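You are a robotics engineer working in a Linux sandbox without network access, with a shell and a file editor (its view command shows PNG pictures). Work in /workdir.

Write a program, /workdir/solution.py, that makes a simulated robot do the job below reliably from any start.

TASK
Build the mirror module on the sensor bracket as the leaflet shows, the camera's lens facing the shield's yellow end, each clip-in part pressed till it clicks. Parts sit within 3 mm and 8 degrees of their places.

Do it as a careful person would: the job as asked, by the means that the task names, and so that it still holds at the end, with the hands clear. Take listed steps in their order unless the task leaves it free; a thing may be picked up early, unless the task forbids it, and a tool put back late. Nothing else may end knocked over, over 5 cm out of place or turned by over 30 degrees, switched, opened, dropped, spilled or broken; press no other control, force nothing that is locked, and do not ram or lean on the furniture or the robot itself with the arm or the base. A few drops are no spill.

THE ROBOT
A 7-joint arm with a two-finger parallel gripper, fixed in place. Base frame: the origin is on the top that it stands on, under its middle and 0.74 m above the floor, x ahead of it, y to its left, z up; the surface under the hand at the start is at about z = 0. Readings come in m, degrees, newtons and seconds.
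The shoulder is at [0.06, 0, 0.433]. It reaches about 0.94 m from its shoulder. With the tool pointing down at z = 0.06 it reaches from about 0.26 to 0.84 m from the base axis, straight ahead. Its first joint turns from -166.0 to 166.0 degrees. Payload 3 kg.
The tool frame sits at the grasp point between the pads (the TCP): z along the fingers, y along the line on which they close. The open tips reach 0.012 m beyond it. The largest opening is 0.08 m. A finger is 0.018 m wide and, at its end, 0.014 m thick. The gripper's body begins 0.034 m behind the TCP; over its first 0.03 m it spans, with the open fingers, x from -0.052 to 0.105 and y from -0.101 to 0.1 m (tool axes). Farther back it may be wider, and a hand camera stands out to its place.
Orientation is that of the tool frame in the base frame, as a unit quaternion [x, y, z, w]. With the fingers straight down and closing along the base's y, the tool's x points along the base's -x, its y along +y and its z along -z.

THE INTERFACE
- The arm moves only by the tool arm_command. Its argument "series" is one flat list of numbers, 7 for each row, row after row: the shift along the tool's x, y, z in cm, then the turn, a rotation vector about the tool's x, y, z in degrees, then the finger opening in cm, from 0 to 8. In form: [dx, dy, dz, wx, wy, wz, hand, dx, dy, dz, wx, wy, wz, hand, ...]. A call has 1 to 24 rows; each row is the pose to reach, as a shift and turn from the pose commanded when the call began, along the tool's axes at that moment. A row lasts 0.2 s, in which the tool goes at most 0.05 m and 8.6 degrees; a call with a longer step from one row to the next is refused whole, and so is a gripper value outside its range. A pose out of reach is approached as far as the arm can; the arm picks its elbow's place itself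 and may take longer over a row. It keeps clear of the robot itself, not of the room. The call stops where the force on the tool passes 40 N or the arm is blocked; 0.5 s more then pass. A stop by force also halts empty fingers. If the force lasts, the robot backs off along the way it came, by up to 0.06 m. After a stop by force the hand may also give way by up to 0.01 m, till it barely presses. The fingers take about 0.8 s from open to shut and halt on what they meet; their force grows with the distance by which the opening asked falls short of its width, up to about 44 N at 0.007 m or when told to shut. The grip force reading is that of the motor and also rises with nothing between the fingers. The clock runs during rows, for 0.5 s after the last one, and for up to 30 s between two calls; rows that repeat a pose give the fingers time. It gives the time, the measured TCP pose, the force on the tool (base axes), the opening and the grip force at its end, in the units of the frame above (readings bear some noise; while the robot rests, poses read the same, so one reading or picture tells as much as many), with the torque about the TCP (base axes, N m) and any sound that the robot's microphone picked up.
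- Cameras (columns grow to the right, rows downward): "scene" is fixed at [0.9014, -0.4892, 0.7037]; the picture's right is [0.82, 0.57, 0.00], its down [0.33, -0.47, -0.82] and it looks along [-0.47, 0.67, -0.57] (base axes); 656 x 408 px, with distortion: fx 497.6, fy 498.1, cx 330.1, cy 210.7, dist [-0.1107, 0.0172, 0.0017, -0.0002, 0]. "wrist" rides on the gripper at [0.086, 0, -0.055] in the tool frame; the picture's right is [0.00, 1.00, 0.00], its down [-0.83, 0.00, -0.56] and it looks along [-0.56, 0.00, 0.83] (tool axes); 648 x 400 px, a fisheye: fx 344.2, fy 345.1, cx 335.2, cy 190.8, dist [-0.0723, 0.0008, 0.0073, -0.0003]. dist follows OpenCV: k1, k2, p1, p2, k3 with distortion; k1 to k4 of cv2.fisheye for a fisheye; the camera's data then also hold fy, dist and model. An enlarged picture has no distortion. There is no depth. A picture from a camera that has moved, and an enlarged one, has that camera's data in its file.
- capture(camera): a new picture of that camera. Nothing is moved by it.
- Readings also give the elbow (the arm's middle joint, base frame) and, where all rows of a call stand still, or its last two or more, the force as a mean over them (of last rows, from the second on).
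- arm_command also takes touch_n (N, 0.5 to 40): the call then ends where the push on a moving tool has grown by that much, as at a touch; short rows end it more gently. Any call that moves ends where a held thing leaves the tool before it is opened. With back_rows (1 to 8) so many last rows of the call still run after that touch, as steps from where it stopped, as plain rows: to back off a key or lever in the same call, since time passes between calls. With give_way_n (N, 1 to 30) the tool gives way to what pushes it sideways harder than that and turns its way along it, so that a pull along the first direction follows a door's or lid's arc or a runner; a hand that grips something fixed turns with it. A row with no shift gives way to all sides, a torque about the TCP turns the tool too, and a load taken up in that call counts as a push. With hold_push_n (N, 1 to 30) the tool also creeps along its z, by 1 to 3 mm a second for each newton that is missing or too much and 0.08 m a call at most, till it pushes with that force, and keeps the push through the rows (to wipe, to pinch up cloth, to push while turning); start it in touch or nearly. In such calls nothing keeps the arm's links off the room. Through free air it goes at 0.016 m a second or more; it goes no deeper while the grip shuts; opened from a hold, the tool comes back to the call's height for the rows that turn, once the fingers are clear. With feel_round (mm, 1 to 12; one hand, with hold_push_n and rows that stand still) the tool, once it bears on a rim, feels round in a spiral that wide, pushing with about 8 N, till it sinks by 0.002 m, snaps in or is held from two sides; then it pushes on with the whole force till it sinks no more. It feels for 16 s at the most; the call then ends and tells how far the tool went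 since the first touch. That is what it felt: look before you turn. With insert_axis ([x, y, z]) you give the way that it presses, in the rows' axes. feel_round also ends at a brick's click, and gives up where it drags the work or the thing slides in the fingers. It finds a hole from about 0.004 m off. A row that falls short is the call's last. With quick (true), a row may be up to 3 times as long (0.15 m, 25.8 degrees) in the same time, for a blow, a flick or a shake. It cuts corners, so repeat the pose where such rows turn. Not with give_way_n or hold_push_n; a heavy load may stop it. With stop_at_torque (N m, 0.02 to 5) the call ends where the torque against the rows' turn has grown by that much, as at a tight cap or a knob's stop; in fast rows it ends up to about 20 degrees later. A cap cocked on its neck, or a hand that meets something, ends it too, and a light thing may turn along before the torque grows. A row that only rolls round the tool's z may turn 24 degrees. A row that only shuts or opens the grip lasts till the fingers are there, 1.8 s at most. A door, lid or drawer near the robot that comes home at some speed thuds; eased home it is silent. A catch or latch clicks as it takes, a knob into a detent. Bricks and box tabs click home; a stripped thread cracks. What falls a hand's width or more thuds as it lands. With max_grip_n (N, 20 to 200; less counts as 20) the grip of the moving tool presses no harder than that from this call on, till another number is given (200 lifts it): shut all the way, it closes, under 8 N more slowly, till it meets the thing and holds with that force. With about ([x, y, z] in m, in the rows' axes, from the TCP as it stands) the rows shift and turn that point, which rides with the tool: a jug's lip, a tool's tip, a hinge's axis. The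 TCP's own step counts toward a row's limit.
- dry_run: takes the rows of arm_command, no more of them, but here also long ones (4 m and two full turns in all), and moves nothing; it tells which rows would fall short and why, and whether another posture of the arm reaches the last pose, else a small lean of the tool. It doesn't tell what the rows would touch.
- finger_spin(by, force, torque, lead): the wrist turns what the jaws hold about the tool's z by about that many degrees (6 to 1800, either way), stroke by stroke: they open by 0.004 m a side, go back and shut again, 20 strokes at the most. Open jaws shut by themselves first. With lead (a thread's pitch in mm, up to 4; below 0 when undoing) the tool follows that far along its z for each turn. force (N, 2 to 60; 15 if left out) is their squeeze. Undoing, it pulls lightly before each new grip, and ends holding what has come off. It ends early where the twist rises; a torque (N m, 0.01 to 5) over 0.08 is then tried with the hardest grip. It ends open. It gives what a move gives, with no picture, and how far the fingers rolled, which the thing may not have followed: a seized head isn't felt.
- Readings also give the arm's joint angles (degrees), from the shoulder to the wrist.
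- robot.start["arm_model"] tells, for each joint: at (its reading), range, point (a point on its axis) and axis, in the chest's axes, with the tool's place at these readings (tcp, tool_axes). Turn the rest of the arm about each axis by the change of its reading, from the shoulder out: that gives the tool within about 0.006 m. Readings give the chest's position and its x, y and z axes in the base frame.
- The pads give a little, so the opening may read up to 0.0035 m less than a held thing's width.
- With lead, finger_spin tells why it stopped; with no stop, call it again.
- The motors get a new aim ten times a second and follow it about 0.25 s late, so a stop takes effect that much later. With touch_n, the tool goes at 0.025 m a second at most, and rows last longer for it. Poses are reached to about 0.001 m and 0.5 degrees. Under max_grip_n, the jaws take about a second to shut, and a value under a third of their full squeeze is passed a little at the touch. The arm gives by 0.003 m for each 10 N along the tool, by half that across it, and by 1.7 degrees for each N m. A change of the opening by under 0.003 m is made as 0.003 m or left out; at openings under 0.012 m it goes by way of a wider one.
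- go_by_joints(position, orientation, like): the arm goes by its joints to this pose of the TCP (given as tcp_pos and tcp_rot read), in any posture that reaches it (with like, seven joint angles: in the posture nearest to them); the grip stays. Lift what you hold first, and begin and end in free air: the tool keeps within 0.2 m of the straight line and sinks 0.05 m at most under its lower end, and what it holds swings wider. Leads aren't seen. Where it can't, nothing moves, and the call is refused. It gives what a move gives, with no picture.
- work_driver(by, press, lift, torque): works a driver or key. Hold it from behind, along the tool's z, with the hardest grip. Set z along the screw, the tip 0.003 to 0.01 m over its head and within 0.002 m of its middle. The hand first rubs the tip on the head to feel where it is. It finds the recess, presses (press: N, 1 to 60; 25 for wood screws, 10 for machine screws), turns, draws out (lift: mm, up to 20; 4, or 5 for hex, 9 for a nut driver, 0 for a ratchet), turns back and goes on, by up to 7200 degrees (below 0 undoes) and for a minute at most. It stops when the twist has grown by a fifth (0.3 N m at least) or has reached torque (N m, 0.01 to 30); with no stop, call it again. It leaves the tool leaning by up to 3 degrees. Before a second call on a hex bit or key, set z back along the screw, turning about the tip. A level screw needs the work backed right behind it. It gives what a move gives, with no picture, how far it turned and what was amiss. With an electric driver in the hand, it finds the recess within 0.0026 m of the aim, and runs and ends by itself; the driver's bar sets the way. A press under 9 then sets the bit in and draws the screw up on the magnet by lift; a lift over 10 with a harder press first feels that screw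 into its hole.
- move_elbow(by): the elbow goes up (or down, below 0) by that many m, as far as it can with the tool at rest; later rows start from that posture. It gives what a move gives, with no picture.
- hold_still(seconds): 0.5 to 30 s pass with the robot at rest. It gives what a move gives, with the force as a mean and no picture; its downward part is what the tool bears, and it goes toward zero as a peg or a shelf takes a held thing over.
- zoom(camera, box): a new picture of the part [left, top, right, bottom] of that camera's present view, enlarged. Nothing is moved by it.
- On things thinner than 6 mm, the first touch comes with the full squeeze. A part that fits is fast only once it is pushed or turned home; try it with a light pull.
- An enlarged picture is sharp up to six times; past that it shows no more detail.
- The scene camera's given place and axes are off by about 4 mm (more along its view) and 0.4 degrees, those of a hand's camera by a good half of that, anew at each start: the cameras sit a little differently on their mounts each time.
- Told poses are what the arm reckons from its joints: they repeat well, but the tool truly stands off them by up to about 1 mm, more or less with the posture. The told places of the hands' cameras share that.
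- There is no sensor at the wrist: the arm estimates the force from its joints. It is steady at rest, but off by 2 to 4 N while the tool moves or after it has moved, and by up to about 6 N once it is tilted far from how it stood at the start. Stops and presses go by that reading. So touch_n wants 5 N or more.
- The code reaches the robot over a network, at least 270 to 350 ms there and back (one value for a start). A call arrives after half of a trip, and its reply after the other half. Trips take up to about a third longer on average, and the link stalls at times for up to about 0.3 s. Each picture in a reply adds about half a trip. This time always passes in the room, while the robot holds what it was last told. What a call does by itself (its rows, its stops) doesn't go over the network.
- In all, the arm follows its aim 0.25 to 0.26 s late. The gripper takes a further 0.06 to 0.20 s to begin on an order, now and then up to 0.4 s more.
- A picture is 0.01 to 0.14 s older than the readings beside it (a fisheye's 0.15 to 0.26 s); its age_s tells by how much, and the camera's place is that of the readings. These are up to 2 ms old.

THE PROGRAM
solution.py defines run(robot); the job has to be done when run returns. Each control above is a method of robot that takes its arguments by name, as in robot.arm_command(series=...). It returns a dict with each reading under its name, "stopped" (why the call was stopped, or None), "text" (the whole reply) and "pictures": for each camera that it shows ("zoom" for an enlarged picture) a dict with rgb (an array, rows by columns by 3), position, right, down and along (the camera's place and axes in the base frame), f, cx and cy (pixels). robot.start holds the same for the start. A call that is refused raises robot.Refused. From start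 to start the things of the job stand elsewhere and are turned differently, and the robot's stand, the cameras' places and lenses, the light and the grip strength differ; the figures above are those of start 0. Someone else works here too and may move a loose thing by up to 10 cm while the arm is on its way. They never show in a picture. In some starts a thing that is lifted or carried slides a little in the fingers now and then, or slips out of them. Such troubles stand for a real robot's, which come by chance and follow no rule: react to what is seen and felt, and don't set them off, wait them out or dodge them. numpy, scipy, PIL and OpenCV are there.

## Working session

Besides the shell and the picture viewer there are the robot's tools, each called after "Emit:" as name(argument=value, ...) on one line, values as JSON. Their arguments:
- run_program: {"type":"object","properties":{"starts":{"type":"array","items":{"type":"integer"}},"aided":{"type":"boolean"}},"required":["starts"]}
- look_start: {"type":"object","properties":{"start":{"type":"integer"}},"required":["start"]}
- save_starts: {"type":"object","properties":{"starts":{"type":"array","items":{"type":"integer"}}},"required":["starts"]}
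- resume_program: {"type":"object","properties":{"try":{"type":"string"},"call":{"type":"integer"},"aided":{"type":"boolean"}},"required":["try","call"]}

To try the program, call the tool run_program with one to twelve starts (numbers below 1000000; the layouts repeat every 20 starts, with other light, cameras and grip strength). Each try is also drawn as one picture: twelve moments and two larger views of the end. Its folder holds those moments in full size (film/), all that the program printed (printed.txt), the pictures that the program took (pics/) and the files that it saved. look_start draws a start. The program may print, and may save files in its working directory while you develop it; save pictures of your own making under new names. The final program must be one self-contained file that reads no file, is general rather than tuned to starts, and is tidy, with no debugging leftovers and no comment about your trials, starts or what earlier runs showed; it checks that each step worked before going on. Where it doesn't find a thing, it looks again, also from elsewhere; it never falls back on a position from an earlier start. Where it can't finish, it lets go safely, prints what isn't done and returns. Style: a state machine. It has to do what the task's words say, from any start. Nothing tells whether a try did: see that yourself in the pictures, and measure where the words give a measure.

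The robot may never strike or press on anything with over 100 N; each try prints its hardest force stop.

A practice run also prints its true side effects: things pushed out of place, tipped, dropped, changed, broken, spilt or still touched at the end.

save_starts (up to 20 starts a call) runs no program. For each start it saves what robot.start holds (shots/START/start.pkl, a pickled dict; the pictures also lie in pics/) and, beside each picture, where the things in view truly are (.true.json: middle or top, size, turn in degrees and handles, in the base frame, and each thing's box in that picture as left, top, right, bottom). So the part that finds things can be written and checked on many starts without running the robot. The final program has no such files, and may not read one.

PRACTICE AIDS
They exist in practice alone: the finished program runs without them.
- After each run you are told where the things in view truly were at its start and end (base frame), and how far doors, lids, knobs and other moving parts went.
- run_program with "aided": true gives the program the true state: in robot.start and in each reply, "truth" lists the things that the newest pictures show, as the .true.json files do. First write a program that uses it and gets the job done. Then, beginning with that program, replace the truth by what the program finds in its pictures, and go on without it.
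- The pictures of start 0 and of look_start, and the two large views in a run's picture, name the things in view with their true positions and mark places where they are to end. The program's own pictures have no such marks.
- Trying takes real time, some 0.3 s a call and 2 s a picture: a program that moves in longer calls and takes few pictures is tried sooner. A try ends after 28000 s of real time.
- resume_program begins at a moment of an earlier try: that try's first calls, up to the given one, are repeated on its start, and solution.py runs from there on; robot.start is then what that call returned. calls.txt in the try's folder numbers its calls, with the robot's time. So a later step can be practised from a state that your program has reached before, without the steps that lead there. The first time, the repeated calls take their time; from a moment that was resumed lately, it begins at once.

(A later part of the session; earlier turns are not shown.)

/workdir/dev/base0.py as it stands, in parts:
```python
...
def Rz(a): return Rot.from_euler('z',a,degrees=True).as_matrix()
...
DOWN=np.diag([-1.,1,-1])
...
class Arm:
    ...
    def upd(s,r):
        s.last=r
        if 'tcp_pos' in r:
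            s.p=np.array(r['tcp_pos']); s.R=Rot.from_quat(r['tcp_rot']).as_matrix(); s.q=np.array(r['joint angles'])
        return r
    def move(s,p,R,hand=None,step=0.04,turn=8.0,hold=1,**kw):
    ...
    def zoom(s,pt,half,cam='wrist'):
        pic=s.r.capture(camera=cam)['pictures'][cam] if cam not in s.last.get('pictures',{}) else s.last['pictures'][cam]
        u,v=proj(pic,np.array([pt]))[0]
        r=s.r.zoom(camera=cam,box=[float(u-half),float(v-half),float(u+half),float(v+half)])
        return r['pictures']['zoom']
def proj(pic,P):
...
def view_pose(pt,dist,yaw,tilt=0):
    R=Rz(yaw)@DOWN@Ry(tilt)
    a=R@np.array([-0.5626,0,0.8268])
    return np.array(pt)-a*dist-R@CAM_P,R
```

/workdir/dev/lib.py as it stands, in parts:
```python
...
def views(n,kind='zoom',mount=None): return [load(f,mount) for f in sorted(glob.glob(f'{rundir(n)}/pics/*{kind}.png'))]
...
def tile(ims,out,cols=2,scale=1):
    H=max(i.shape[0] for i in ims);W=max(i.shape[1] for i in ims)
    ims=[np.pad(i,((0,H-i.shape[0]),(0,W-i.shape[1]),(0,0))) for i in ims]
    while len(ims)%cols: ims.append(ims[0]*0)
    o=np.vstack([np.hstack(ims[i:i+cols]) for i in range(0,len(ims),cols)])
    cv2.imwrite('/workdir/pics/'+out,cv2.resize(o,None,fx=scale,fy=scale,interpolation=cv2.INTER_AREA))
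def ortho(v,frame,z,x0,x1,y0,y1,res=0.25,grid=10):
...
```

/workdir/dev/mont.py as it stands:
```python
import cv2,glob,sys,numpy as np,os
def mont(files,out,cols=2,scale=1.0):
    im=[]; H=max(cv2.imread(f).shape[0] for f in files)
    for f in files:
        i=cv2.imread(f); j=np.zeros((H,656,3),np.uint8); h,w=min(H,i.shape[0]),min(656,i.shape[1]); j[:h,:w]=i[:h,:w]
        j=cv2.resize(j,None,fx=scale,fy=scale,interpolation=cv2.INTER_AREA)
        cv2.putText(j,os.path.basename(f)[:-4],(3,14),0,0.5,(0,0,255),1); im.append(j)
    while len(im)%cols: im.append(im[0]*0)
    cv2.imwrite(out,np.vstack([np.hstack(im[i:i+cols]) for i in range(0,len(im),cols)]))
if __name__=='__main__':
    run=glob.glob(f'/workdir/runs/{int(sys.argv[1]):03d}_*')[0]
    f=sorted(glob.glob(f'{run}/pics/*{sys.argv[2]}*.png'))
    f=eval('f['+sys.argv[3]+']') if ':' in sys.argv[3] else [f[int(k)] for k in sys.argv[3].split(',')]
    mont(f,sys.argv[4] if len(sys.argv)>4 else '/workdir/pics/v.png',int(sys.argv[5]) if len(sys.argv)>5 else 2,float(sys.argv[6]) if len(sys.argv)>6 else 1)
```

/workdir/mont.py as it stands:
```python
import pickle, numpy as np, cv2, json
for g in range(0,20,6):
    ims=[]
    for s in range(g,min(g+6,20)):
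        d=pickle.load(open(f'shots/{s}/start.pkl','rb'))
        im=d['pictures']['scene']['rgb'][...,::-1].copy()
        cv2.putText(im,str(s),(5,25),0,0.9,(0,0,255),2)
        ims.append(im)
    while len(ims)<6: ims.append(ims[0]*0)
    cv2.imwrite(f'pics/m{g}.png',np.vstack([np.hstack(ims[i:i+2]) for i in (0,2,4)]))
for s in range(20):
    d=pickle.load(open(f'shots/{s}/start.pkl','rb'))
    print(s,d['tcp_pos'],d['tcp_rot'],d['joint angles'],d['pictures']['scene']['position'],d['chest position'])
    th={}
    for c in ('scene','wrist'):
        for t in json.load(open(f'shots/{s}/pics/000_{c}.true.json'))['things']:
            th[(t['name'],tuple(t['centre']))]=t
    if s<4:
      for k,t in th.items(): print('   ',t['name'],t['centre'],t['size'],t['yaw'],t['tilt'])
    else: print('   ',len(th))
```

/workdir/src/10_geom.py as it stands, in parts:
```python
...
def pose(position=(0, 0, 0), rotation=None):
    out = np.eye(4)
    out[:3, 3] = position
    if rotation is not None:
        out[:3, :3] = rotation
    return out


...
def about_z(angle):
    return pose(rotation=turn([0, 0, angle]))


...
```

Emit:
run_program(starts=[0])

```text
start 0: the program crashed; ended at 24 s after 19 calls; force stops 0; side effects: none; picture: runs/006_start0/film.png
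truly, at the start (base frame, m): sensor lens middle [0.592, -0.004, 0.006], turned 158.0 degrees; glare shield middle [0.208, 0.146, 0.011], turned -179.0 degrees; lane camera middle [0.329, 0.084, 0.011], turned 33.0 degrees; light sensor middle [0.623, 0.239, 0.008], turned -10.0 degrees; humidity sensor middle [0.65, 0.139, 0.009], turned -119.0 degrees; sensor cover middle [0.198, 0.287, 0.018], turned -71.0 degrees; sensor cover middle [0.024, 0.38, 0.018], turned 3.0 degrees; mirror stem middle [0.542, 0.148, 0.012], turned 114.0 degrees; mirror head middle [0.675, 0.349, 0.013], turned -170.0 degrees; leaflet middle [0.442, 0.594, 0.133], turned -4.0 degrees
truly, at the end (base frame, m): sensor lens middle [0.592, -0.004, 0.006], turned 158.0 degrees; glare shield middle [0.208, 0.146, 0.011], turned -179.0 degrees; lane camera middle [0.329, 0.084, 0.011], turned 33.0 degrees; light sensor middle [0.623, 0.239, 0.008], turned -10.0 degrees; humidity sensor middle [0.65, 0.139, 0.009], turned -119.0 degrees; sensor cover middle [0.198, 0.287, 0.018], turned -71.0 degrees; sensor cover middle [0.024, 0.38, 0.018], turned 3.0 degrees; mirror stem middle [0.542, 0.148, 0.012], turned 114.0 degrees; mirror head middle [0.675, 0.349, 0.013], turned -170.0 degrees
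[ 0.62 -0.1   0.2 ] [ 0.6214 -0.0997  0.2015] None 0.08 [ 20.6  28.2 -30.1 122.2  24.3  35.2 -62. ]
[ 0.62 -0.1   0.2 ] [ 0.6204 -0.0999  0.2   ] None 0.08 [   3.5   25.   -13.2  123.1   10.1   32.7 -141.6]
[ 0.62 -0.1   0.2 ] [ 0.6206 -0.1002  0.2   ] None 0.0205 [   2.9   25.1  -12.7  122.8   10.3   33.3 -142.7]
[ 0.62 -0.1   0.2 ] [ 0.6196 -0.0997  0.2001] None 0.0205 [ -20.9   32.6   -1.8  112.5   56.8   64.9 -142.3]
Traceback (most recent call last):
  File "solution.py", line 55, in run
    robot.zoom(camera='scene',box=[float(x) for x in (u-h,v-h*.62,u+h,v+h*.62)])
    ~~~~~~~~~~^^^^^^^^^^^^^^^^^^^^^^^^^^^^^^^^^^^^^^^^^^^^^^^^^^^^^^^^^^^^^^^^^^
Refused: 427.99625750212226 is not a number from 0 to 408
```

```bash
cd /workdir; python3 dev/mont.py 6 zoom 0,1,3,4,6,7 pics/a.png 2; python3 dev/mont.py 6 zoom 2,8 pics/b.png 2
```

```text
(no output)
```

View /workdir/pics/a.png

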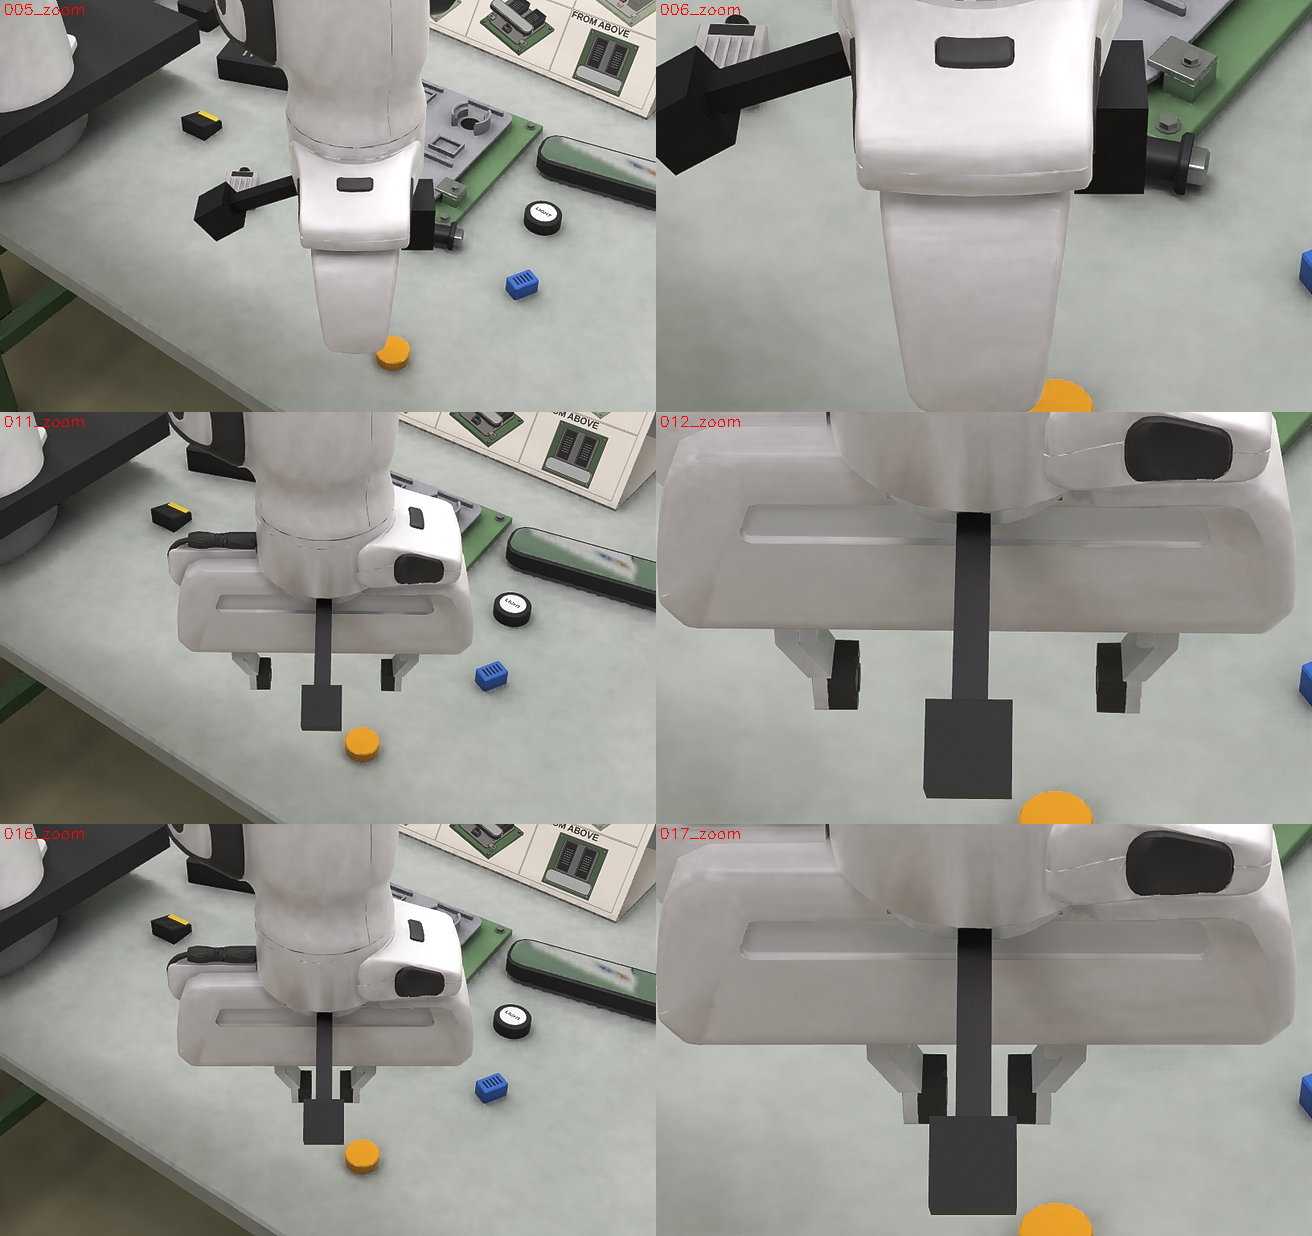

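View /workdir/pics/b.png

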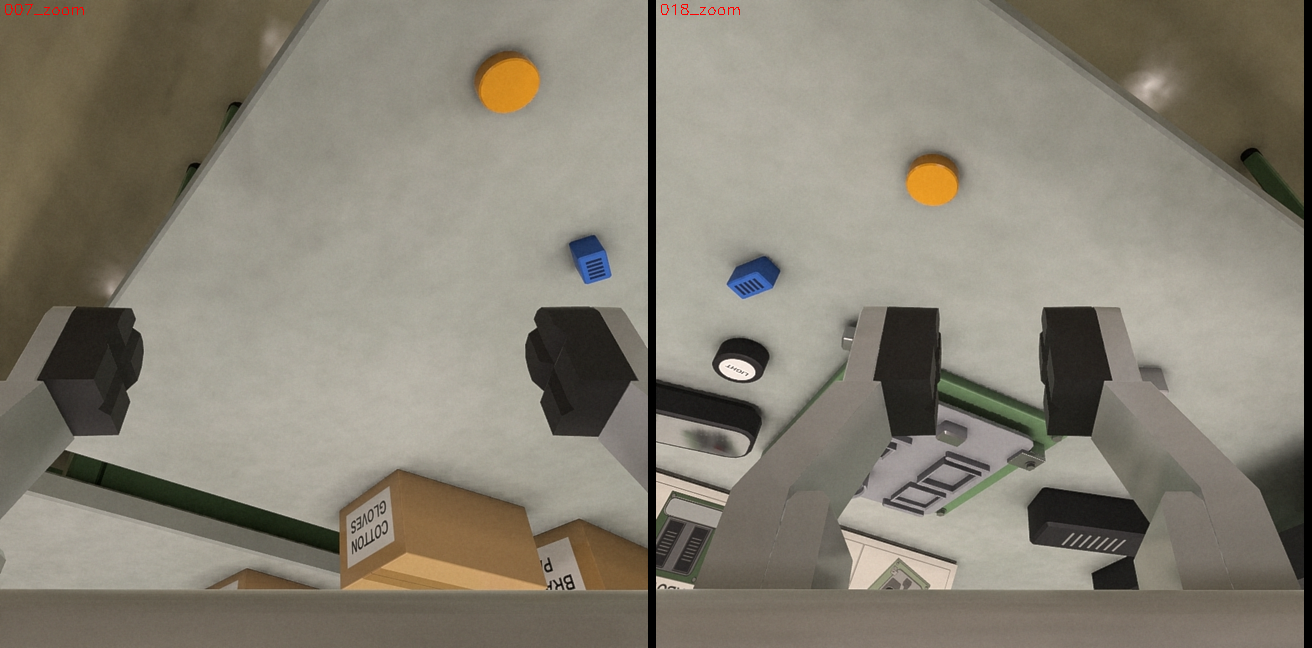

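```bash
cd /workdir; cat dev/base0.py > solution.py; cat >> solution.py <<'E'
def run(robot):
    a=Arm(robot)
    r=a.move([0.3,0.25,0.3],DOWN)
    pic=robot.start['pictures']['scene']
    p=np.array([0.45,0.05,0.25])
    y=p+[0,0,0.05]-pic['position'];y/=np.linalg.norm(y)
    z=np.array([0,0,-1.]);z-=y*(z@y);z/=np.linalg.norm(z)
    R=np.c_[np.cross(y,z),y,z]
    for Rr in (R,R@Rz(-90)):
        r=a.move(p,Rr,hand=4,hold=5); print(p,a.p,r['stopped'],r['grip_width'],a.q,r['tcp_rot'])
        for c,h in ((p+Rr@[0.02,0,-0.1],150),(p+Rr@[0.02,0,-0.04],90)):
            u,v=proj(pic,np.array([c]))[0]
            robot.zoom(camera='scene',box=[float(max(0,x)) for x in (u-h,v-h*.62,u+h,v+h*.62)])
    robot.zoom(camera='scene',box=[10,120,270,280])
    for q in ([0,0,0,130,0,40,0],[30,10,-30,120,0,50,0]):
        r=robot.go_by_joints(position=[0.5,0.0,0.3],orientation=[0,1,0,0],like=q); print(r['text'])
    r=robot.go_by_joints(position=[0.35,0.3,0.2],orientation=[0.707,-0.707,0,0],like=[40,0,0,140,0,40,-50]); print(r['text'])
    a.upd(r)
    for pt,yaw,tilt in (([0.2,0.15,0.08],200,-5),([0.2,-0.15,0.08],160,-5)):
        p,R=view_pose(pt,0.3,yaw,tilt)
        r=a.move(p,R,hand=8,hold=3); print(p,a.p,r['stopped'],a.q)
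        robot.capture(camera='wrist')
E
```

```text
(no output)
```

Emit:
run_program(starts=[0], aided=true)

```text
start 0: the program ran to its end; ended at 27 s after 15 calls; force stops 0; side effects: none; picture: runs/007_start0/film.png
truly, at the start (base frame, m): sensor lens middle [0.592, -0.004, 0.006], turned 158.0 degrees; glare shield middle [0.208, 0.146, 0.011], turned -179.0 degrees; lane camera middle [0.329, 0.084, 0.011], turned 33.0 degrees; light sensor middle [0.623, 0.239, 0.008], turned -10.0 degrees; humidity sensor middle [0.65, 0.139, 0.009], turned -119.0 degrees; sensor cover middle [0.198, 0.287, 0.018], turned -71.0 degrees; sensor cover middle [0.024, 0.38, 0.018], turned 3.0 degrees; mirror stem middle [0.542, 0.148, 0.012], turned 114.0 degrees; mirror head middle [0.675, 0.349, 0.013], turned -170.0 degrees; leaflet middle [0.442, 0.594, 0.133], turned -4.0 degrees
truly, at the end (base frame, m): sensor lens middle [0.592, -0.004, 0.006], turned 158.0 degrees; glare shield middle [0.208, 0.146, 0.011], turned -179.0 degrees; lane camera middle [0.329, 0.084, 0.011], turned 33.0 degrees; light sensor middle [0.623, 0.239, 0.008], turned -10.0 degrees; humidity sensor middle [0.65, 0.139, 0.009], turned -119.0 degrees; sensor cover middle [0.198, 0.287, 0.018], turned -71.0 degrees; sensor cover middle [0.024, 0.38, 0.018], turned 3.0 degrees; mirror stem middle [0.542, 0.148, 0.012], turned 114.0 degrees; mirror head middle [0.675, 0.349, 0.013], turned -170.0 degrees
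[0.45 0.05 0.25] [0.4506 0.0501 0.2504] None 0.04 [ 25.3  -6.6 -15.7 158.8 -69.3  29.   32.1] [-0.33, 0.908, -0.241, 0.089]
[0.45 0.05 0.25] [0.4507 0.0504 0.25  ] None 0.04 [ 26.4  -6.5 -16.7 158.8 -70.1  29.2 -57.3] [0.876, -0.406, 0.235, 0.108]
t: 15.4
tcp_pos: [0.4994, 0.0001, 0.3002]
tcp_rot: [0.002, 1.0, -0.002, 0.0]
contact_force: [0.4, -0.5, -1.3]
torque: [0.06, 0.03, -0.08]
grip_width: 0.04
gripper_force: 0.0
joint angles: [0.4, -6.2, -0.4, 147.7, -0.4, 38.5, 0.6]
elbow: [0.1081, -0.0002, 0.7559]
chest position: [0.0001, -0.0001, 0.433]
chest axes: [[1.0, 0.0, 0.0], [0.0, 1.0, 0.0], [0.0, 0.0, 1.0]]
t: 16.8
tcp_pos: [0.5002, -0.0, 0.3001]
tcp_rot: [0.0, 1.0, -0.003, 0.0]
contact_force: [0.1, -0.5, -1.3]
torque: [0.01, 0.05, -0.15]
grip_width: 0.04
gripper_force: 0.1
joint angles: [8.4, -6.2, -8.4, 147.6, -1.9, 38.6, 1.5]
elbow: [0.1079, -0.005, 0.7559]
chest position: [0.0001, -0.0001, 0.433]
chest axes: [[1.0, 0.0, 0.0], [0.0, 1.0, 0.0], [0.0, 0.0, 1.0]]
t: 19.2
tcp_pos: [0.3496, 0.3006, 0.2]
tcp_rot: [0.708, -0.706, 0.0, 0.001]
contact_force: [1.0, 0.1, -2.0]
torque: [0.04, 0.06, -0.08]
grip_width: 0.04
gripper_force: 0.1
joint angles: [44.2, 6.5, 1.7, 152.9, -0.4, 20.7, -43.9]
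elbow: [0.1421, 0.0839, 0.738]
chest position: [0.0001, -0.0001, 0.433]
chest axes: [[1.0, 0.0001, 0.0], [-0.0001, 1.0, 0.0], [0.0, 0.0, 1.0]]
[0.29330165 0.18395902 0.26509067] [0.2935 0.1833 0.2651] None [  49.1  -24.5  -14.1  170.8   -7.2   37.9 -157.6]
[ 0.29330165 -0.18395902  0.26509067] [0.293  0.0966 0.2641] None [  70.   -58.8  -66.2  173.8  -58.4   64.3 -128.9]
```

```bash
cd /workdir; cat > dev/t6.py <<'E'
exec(open('/workdir/dev/lib.py').read())
V=views(7)
T1=pose([0.4506,0.0501,0.2504],Rotation.from_quat([-0.33,0.908,-0.241,0.089]).as_matrix())
T2=pose([0.4507,0.0504,0.25],Rotation.from_quat([0.876,-0.406,0.235,0.108]).as_matrix())
F=pose(rotation=np.array([[1,0,0],[0,0,1],[0,-1,0.]]))
a=ortho(V[0],T1@F,0,-110,120,-20,250,0.33); b=ortho(V[2],T2@about_z(90)@F,0,-120,120,-20,250,0.33)
tile([a,b],'a.png')
W=views(7,'wrist')
tile([V[4].rgb[...,::-1],W[-2].rgb[...,::-1],ortho(V[4],np.eye(4),100,-250,300,-220,220,0.9,50),ortho(W[-2],np.eye(4),100,-250,300,-220,220,0.9,50)],'b.png')
E
python3 dev/t6.py
```

```text
(no output)
```

View /workdir/pics/a.png

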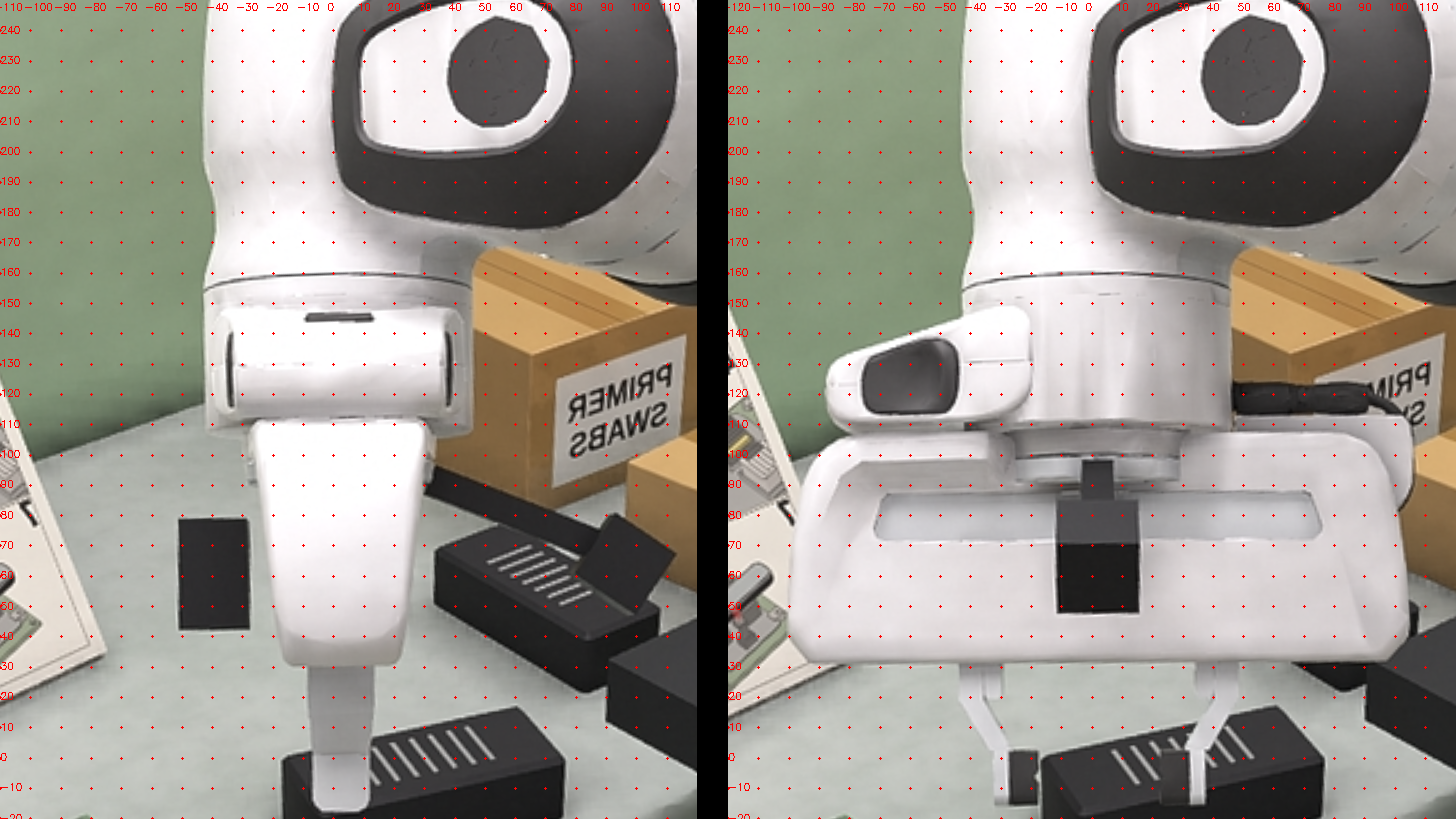

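View /workdir/pics/b.png

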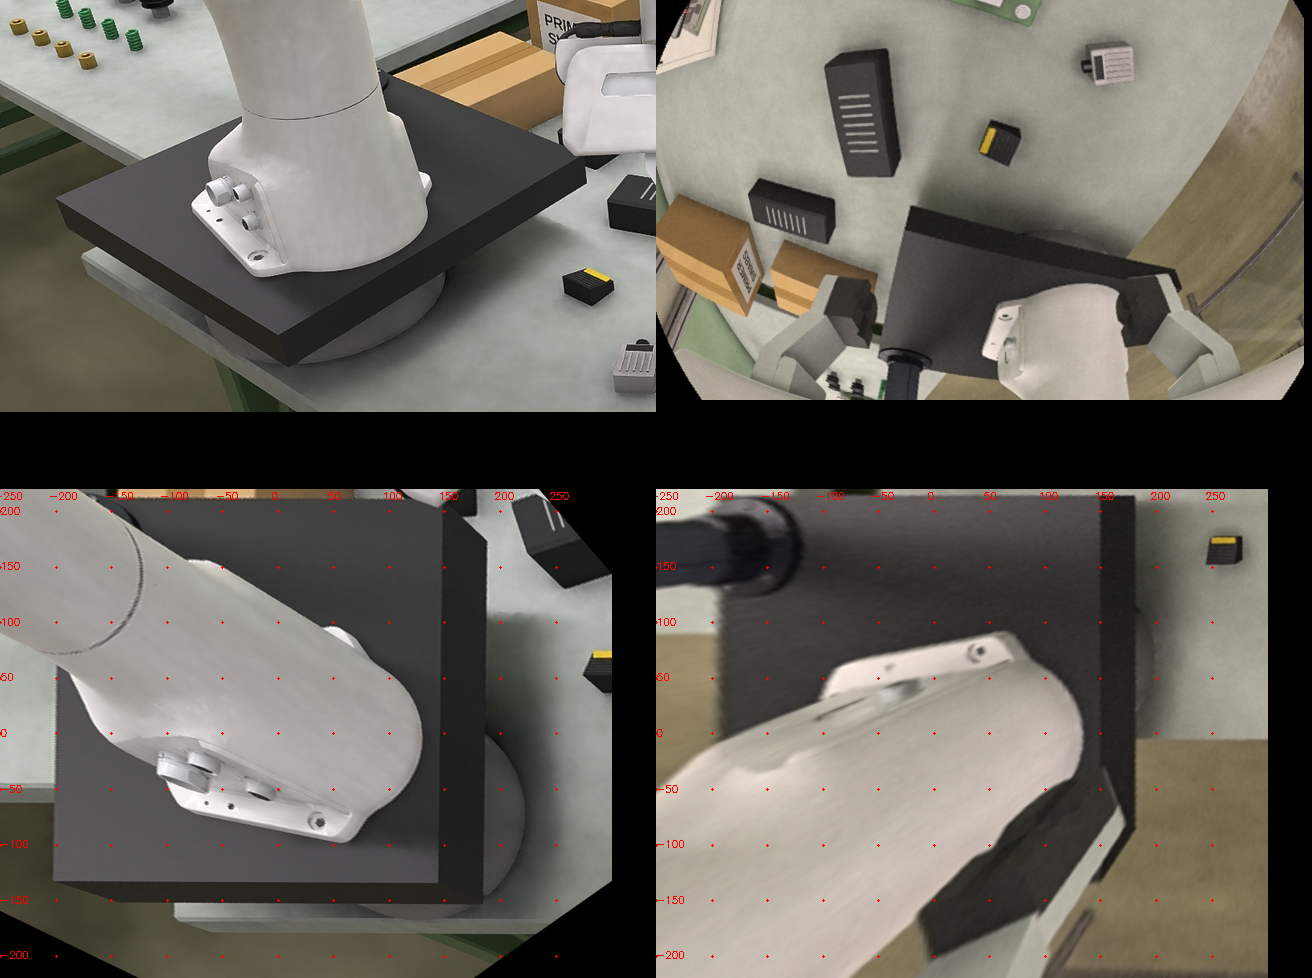

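```bash
cd /workdir
cat dev/base0.py > solution.py; cat >> solution.py <<'E'
import re
def run(robot):
    a=Arm(robot)
    def say(tag,r):
        extra=[l for l in r['text'].split('\n') if not re.match(r"(t:|tcp_|contact_f|torque|grip_w|gripper_f|joint|elbow|chest)",l)]
        print(tag,np.round(a.p*1000,1),r['contact_force'],r['torque'],r['grip_width'],r['gripper_force'],r['stopped'],extra)
    def jump(p,R,yaw):
        az=np.degrees(np.arctan2(p[1],p[0]-.06)); q7=(az-yaw+45+180)%360-180-45
        a.upd(robot.go_by_joints(position=[float(x) for x in p],orientation=Rot.from_matrix(R).as_quat().tolist(),like=[az,10,0,130,0,40,q7]))
    def exact(p,R):
        for _ in range(2): r=a.move(p,R,hold=1,step=0.02)
        return r
    B=np.array([440.7,274.9,22])
    jobs=[('camera',(331.4,80.5),32.5+90,21,36,(-43,-2,0),90),('shield',(208.7,146.5),-179.3-90,18.5,36,(-43,55,0),-90),
      ('hum',(650.8,139.1),-118.6+180,19.5,18,(43,-8,0),0),('lens',(592.5,-4),0,15,32,(43,48,0),0),('light',(623.4,239.1),30,15,40,(43,48,12),0),
      ('cover',(199.5,287.1),-71.1+90,30,56,(-43,25,0),90),('cover',(24,380),93,30,56,(43,25,0),90)]
    for n,xy,yaw,gz,w,seat,yaw2 in jobs:
      try:
        if n=='shield': yaw,yaw2=-179.3+90+360,90
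        R=Rz(yaw)@DOWN; p=np.array([*xy,gz])/1000
        jump(p+[0.03*(n=='shield'),0.02*(n=='shield'),0.13],R,yaw); a.move(p+[0,0,0.04],R,hand=(w+14)/10)
        say(n+' at',exact(p,R)); a.hand=0
        say('shut',a.upd(robot.arm_command(series=[0,0,0,0,0,0,0])))
        say('lift',a.move(p+[0,0,0.12],R))
        R=Rz(yaw2)@DOWN; p=(B+seat+[0,0,gz])/1000
        jump(p+[0,0,0.1],R,yaw2); hv=0.04 if n=='cover' else 0.022 if n=='lens' else 0.012
        say('hover',exact(p+[0,0,hv],R)); print('   target',p*1000)
        robot.zoom(camera='wrist',box=[135,0,535,400])
        say('touch',a.move(p-[0,0,0.003],R,step=0.003,touch_n=6,hold=0))
        for f in (8,14,20,26,30):
            r=a.upd(robot.arm_command(series=[0,0,0,0,0,0,0]*5,hold_push_n=f)); say(f'push{f}',r)
            if 'click' in r['text']: break
        a.hand=(w+6)/10
        say('open',a.upd(robot.arm_command(series=[0,0,0,0,0,0,a.hand])))
        a.move(p+[0,0,0.1],R)
        robot.zoom(camera='wrist',box=[185,50,485,350])
      except robot.Refused as e: print('REFUSED',e)
E
```

```text
(no output)
```

Emit:
run_program(starts=[0], aided=true)

```text
start 0: the program ran to its end; ended at 236 s after 133 calls; force stops 7, the hardest at 59 N; side effects: none; picture: runs/008_start0/film.png
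truly, at the start (base frame, m): sensor lens middle [0.592, -0.004, 0.006], turned 158.0 degrees; glare shield middle [0.208, 0.146, 0.011], turned -179.0 degrees; lane camera middle [0.329, 0.084, 0.011], turned 33.0 degrees; light sensor middle [0.623, 0.239, 0.008], turned -10.0 degrees; humidity sensor middle [0.65, 0.139, 0.009], turned -119.0 degrees; sensor cover middle [0.198, 0.287, 0.018], turned -71.0 degrees; sensor cover middle [0.024, 0.38, 0.018], turned 3.0 degrees; mirror stem middle [0.542, 0.148, 0.012], turned 114.0 degrees; mirror head middle [0.675, 0.349, 0.013], turned -170.0 degrees; leaflet middle [0.442, 0.594, 0.133], turned -4.0 degrees
truly, at the end (base frame, m): glare shield middle [0.208, 0.146, 0.011], turned -179.0 degrees; humidity sensor middle [0.65, 0.139, 0.009], turned -119.0 degrees; sensor cover middle [0.397, 0.3, 0.04], turned 0.0 degrees; sensor cover middle [0.483, 0.3, 0.04], turned 0.0 degrees; mirror stem middle [0.542, 0.148, 0.012], turned 114.0 degrees; mirror head middle [0.675, 0.349, 0.013], turned -170.0 degrees; leaflet middle [0.442, 0.594, 0.133], turned -4.0 degrees
 -0.13, 18.54]', 'heard: snap', 'stops so far: 7, the hardest at 59 N']
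push26 [396.6 301.2  50.9] [-11.5, 0.0, 24.8] [0.0, 0.76, -0.29] 0.0554 44.0 None ['mean force: [-8.78, -1.79, 23.99]', 'stops so far: 7, the hardest at 59 N']
push30 [396.8 301.   50.4] [-6.4, -4.2, 30.6] [-0.12, 0.03, -0.4] 0.0554 43.9 None ['mean force: [-8.83, -2.4, 29.75]', 'stops so far: 7, the hardest at 59 N']
open [396.7 300.9  50.2] [0.0, -0.2, -1.6] [-0.04, -0.06, -0.09] 0.0624 0.1 None ['mean force: [0.5, 0.04, -1.16]', 'stops so far: 7, the hardest at 59 N']
cover at [ 24.  380.   30.1] [0.1, -1.4, -1.3] [0.15, -0.07, -0.09] 0.0704 0.1 None ['stops so far: 7, the hardest at 59 N']
shut [ 24.1 380.1  30.1] [0.7, -1.7, 0.9] [0.13, -0.07, -0.1] 0.0554 44.2 None ['mean force: [0.03, -1.33, -1.12]', 'stops so far: 7, the hardest at 59 N']
lift [ 23.9 380.5 149.6] [0.5, -0.4, -1.7] [0.15, 0.01, -0.06] 0.0554 43.9 None ['stops so far: 7, the hardest at 59 N']
hover [484.2 299.9  92.1] [1.2, -0.3, -2.6] [0.0, 0.22, 0.01] 0.0554 43.9 None ['stops so far: 7, the hardest at 59 N']
   target [483.7 299.9  52. ]
touch [483.8 300.5  57. ] [-0.2, -1.0, -0.6] [0.06, 0.01, -0.05] 0.0554 44.1 stopped in row 14: the force on the tool changed by as much as was asked; the commanded pose now lies on the row's line, as far along as the tool got ['stops so far: 7, the hardest at 59 N', "stopped in row 14: the force on the tool changed by as much as was asked; the commanded pose now lies on the row's line, as far along as the tool got"]
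push8 [483.7 300.4  56.8] [-2.9, -2.3, 6.2] [-0.17, 0.18, -0.09] 0.0554 44.3 None ['mean force: [-2.79, -2.71, 6.88]', 'stops so far: 7, the hardest at 59 N']
push14 [482.8 299.7  52.1] [-5.8, -5.2, 12.1] [-0.48, -0.3, -0.18] 0.0554 43.8 None ['mean force: [-5.3, -2.95, 10.99]', 'heard: snap', 'stops so far: 7, the hardest at 59 N']
push20 [482.8 299.8  52.1] [-8.8, -7.7, 18.3] [-0.27, -0.33, -0.05] 0.0554 43.7 None ['mean force: [-9.14, -6.46, 18.89]', 'stops so far: 7, the hardest at 59 N']
push26 [482.8 299.8  52. ] [-11.7, -7.9, 27.3] [0.21, 0.2, 0.1] 0.0554 44.4 None ['mean force: [-11.17, -8.59, 25.54]', 'stops so far: 7, the hardest at 59 N']
push30 [482.8 299.8  52. ] [-11.9, -8.2, 28.5] [-0.21, 0.05, 0.06] 0.0554 43.9 None ['mean force: [-12.26, -9.28, 28.95]', 'stops so far: 7, the hardest at 59 N']
open [482.7 299.8  51.9] [-1.2, -0.3, -2.0] [-0.03, -0.03, 0.02] 0.0624 0.0 None ['mean force: [-0.93, -0.16, -1.8]', 'stops so far: 7, the hardest at 59 N']
```

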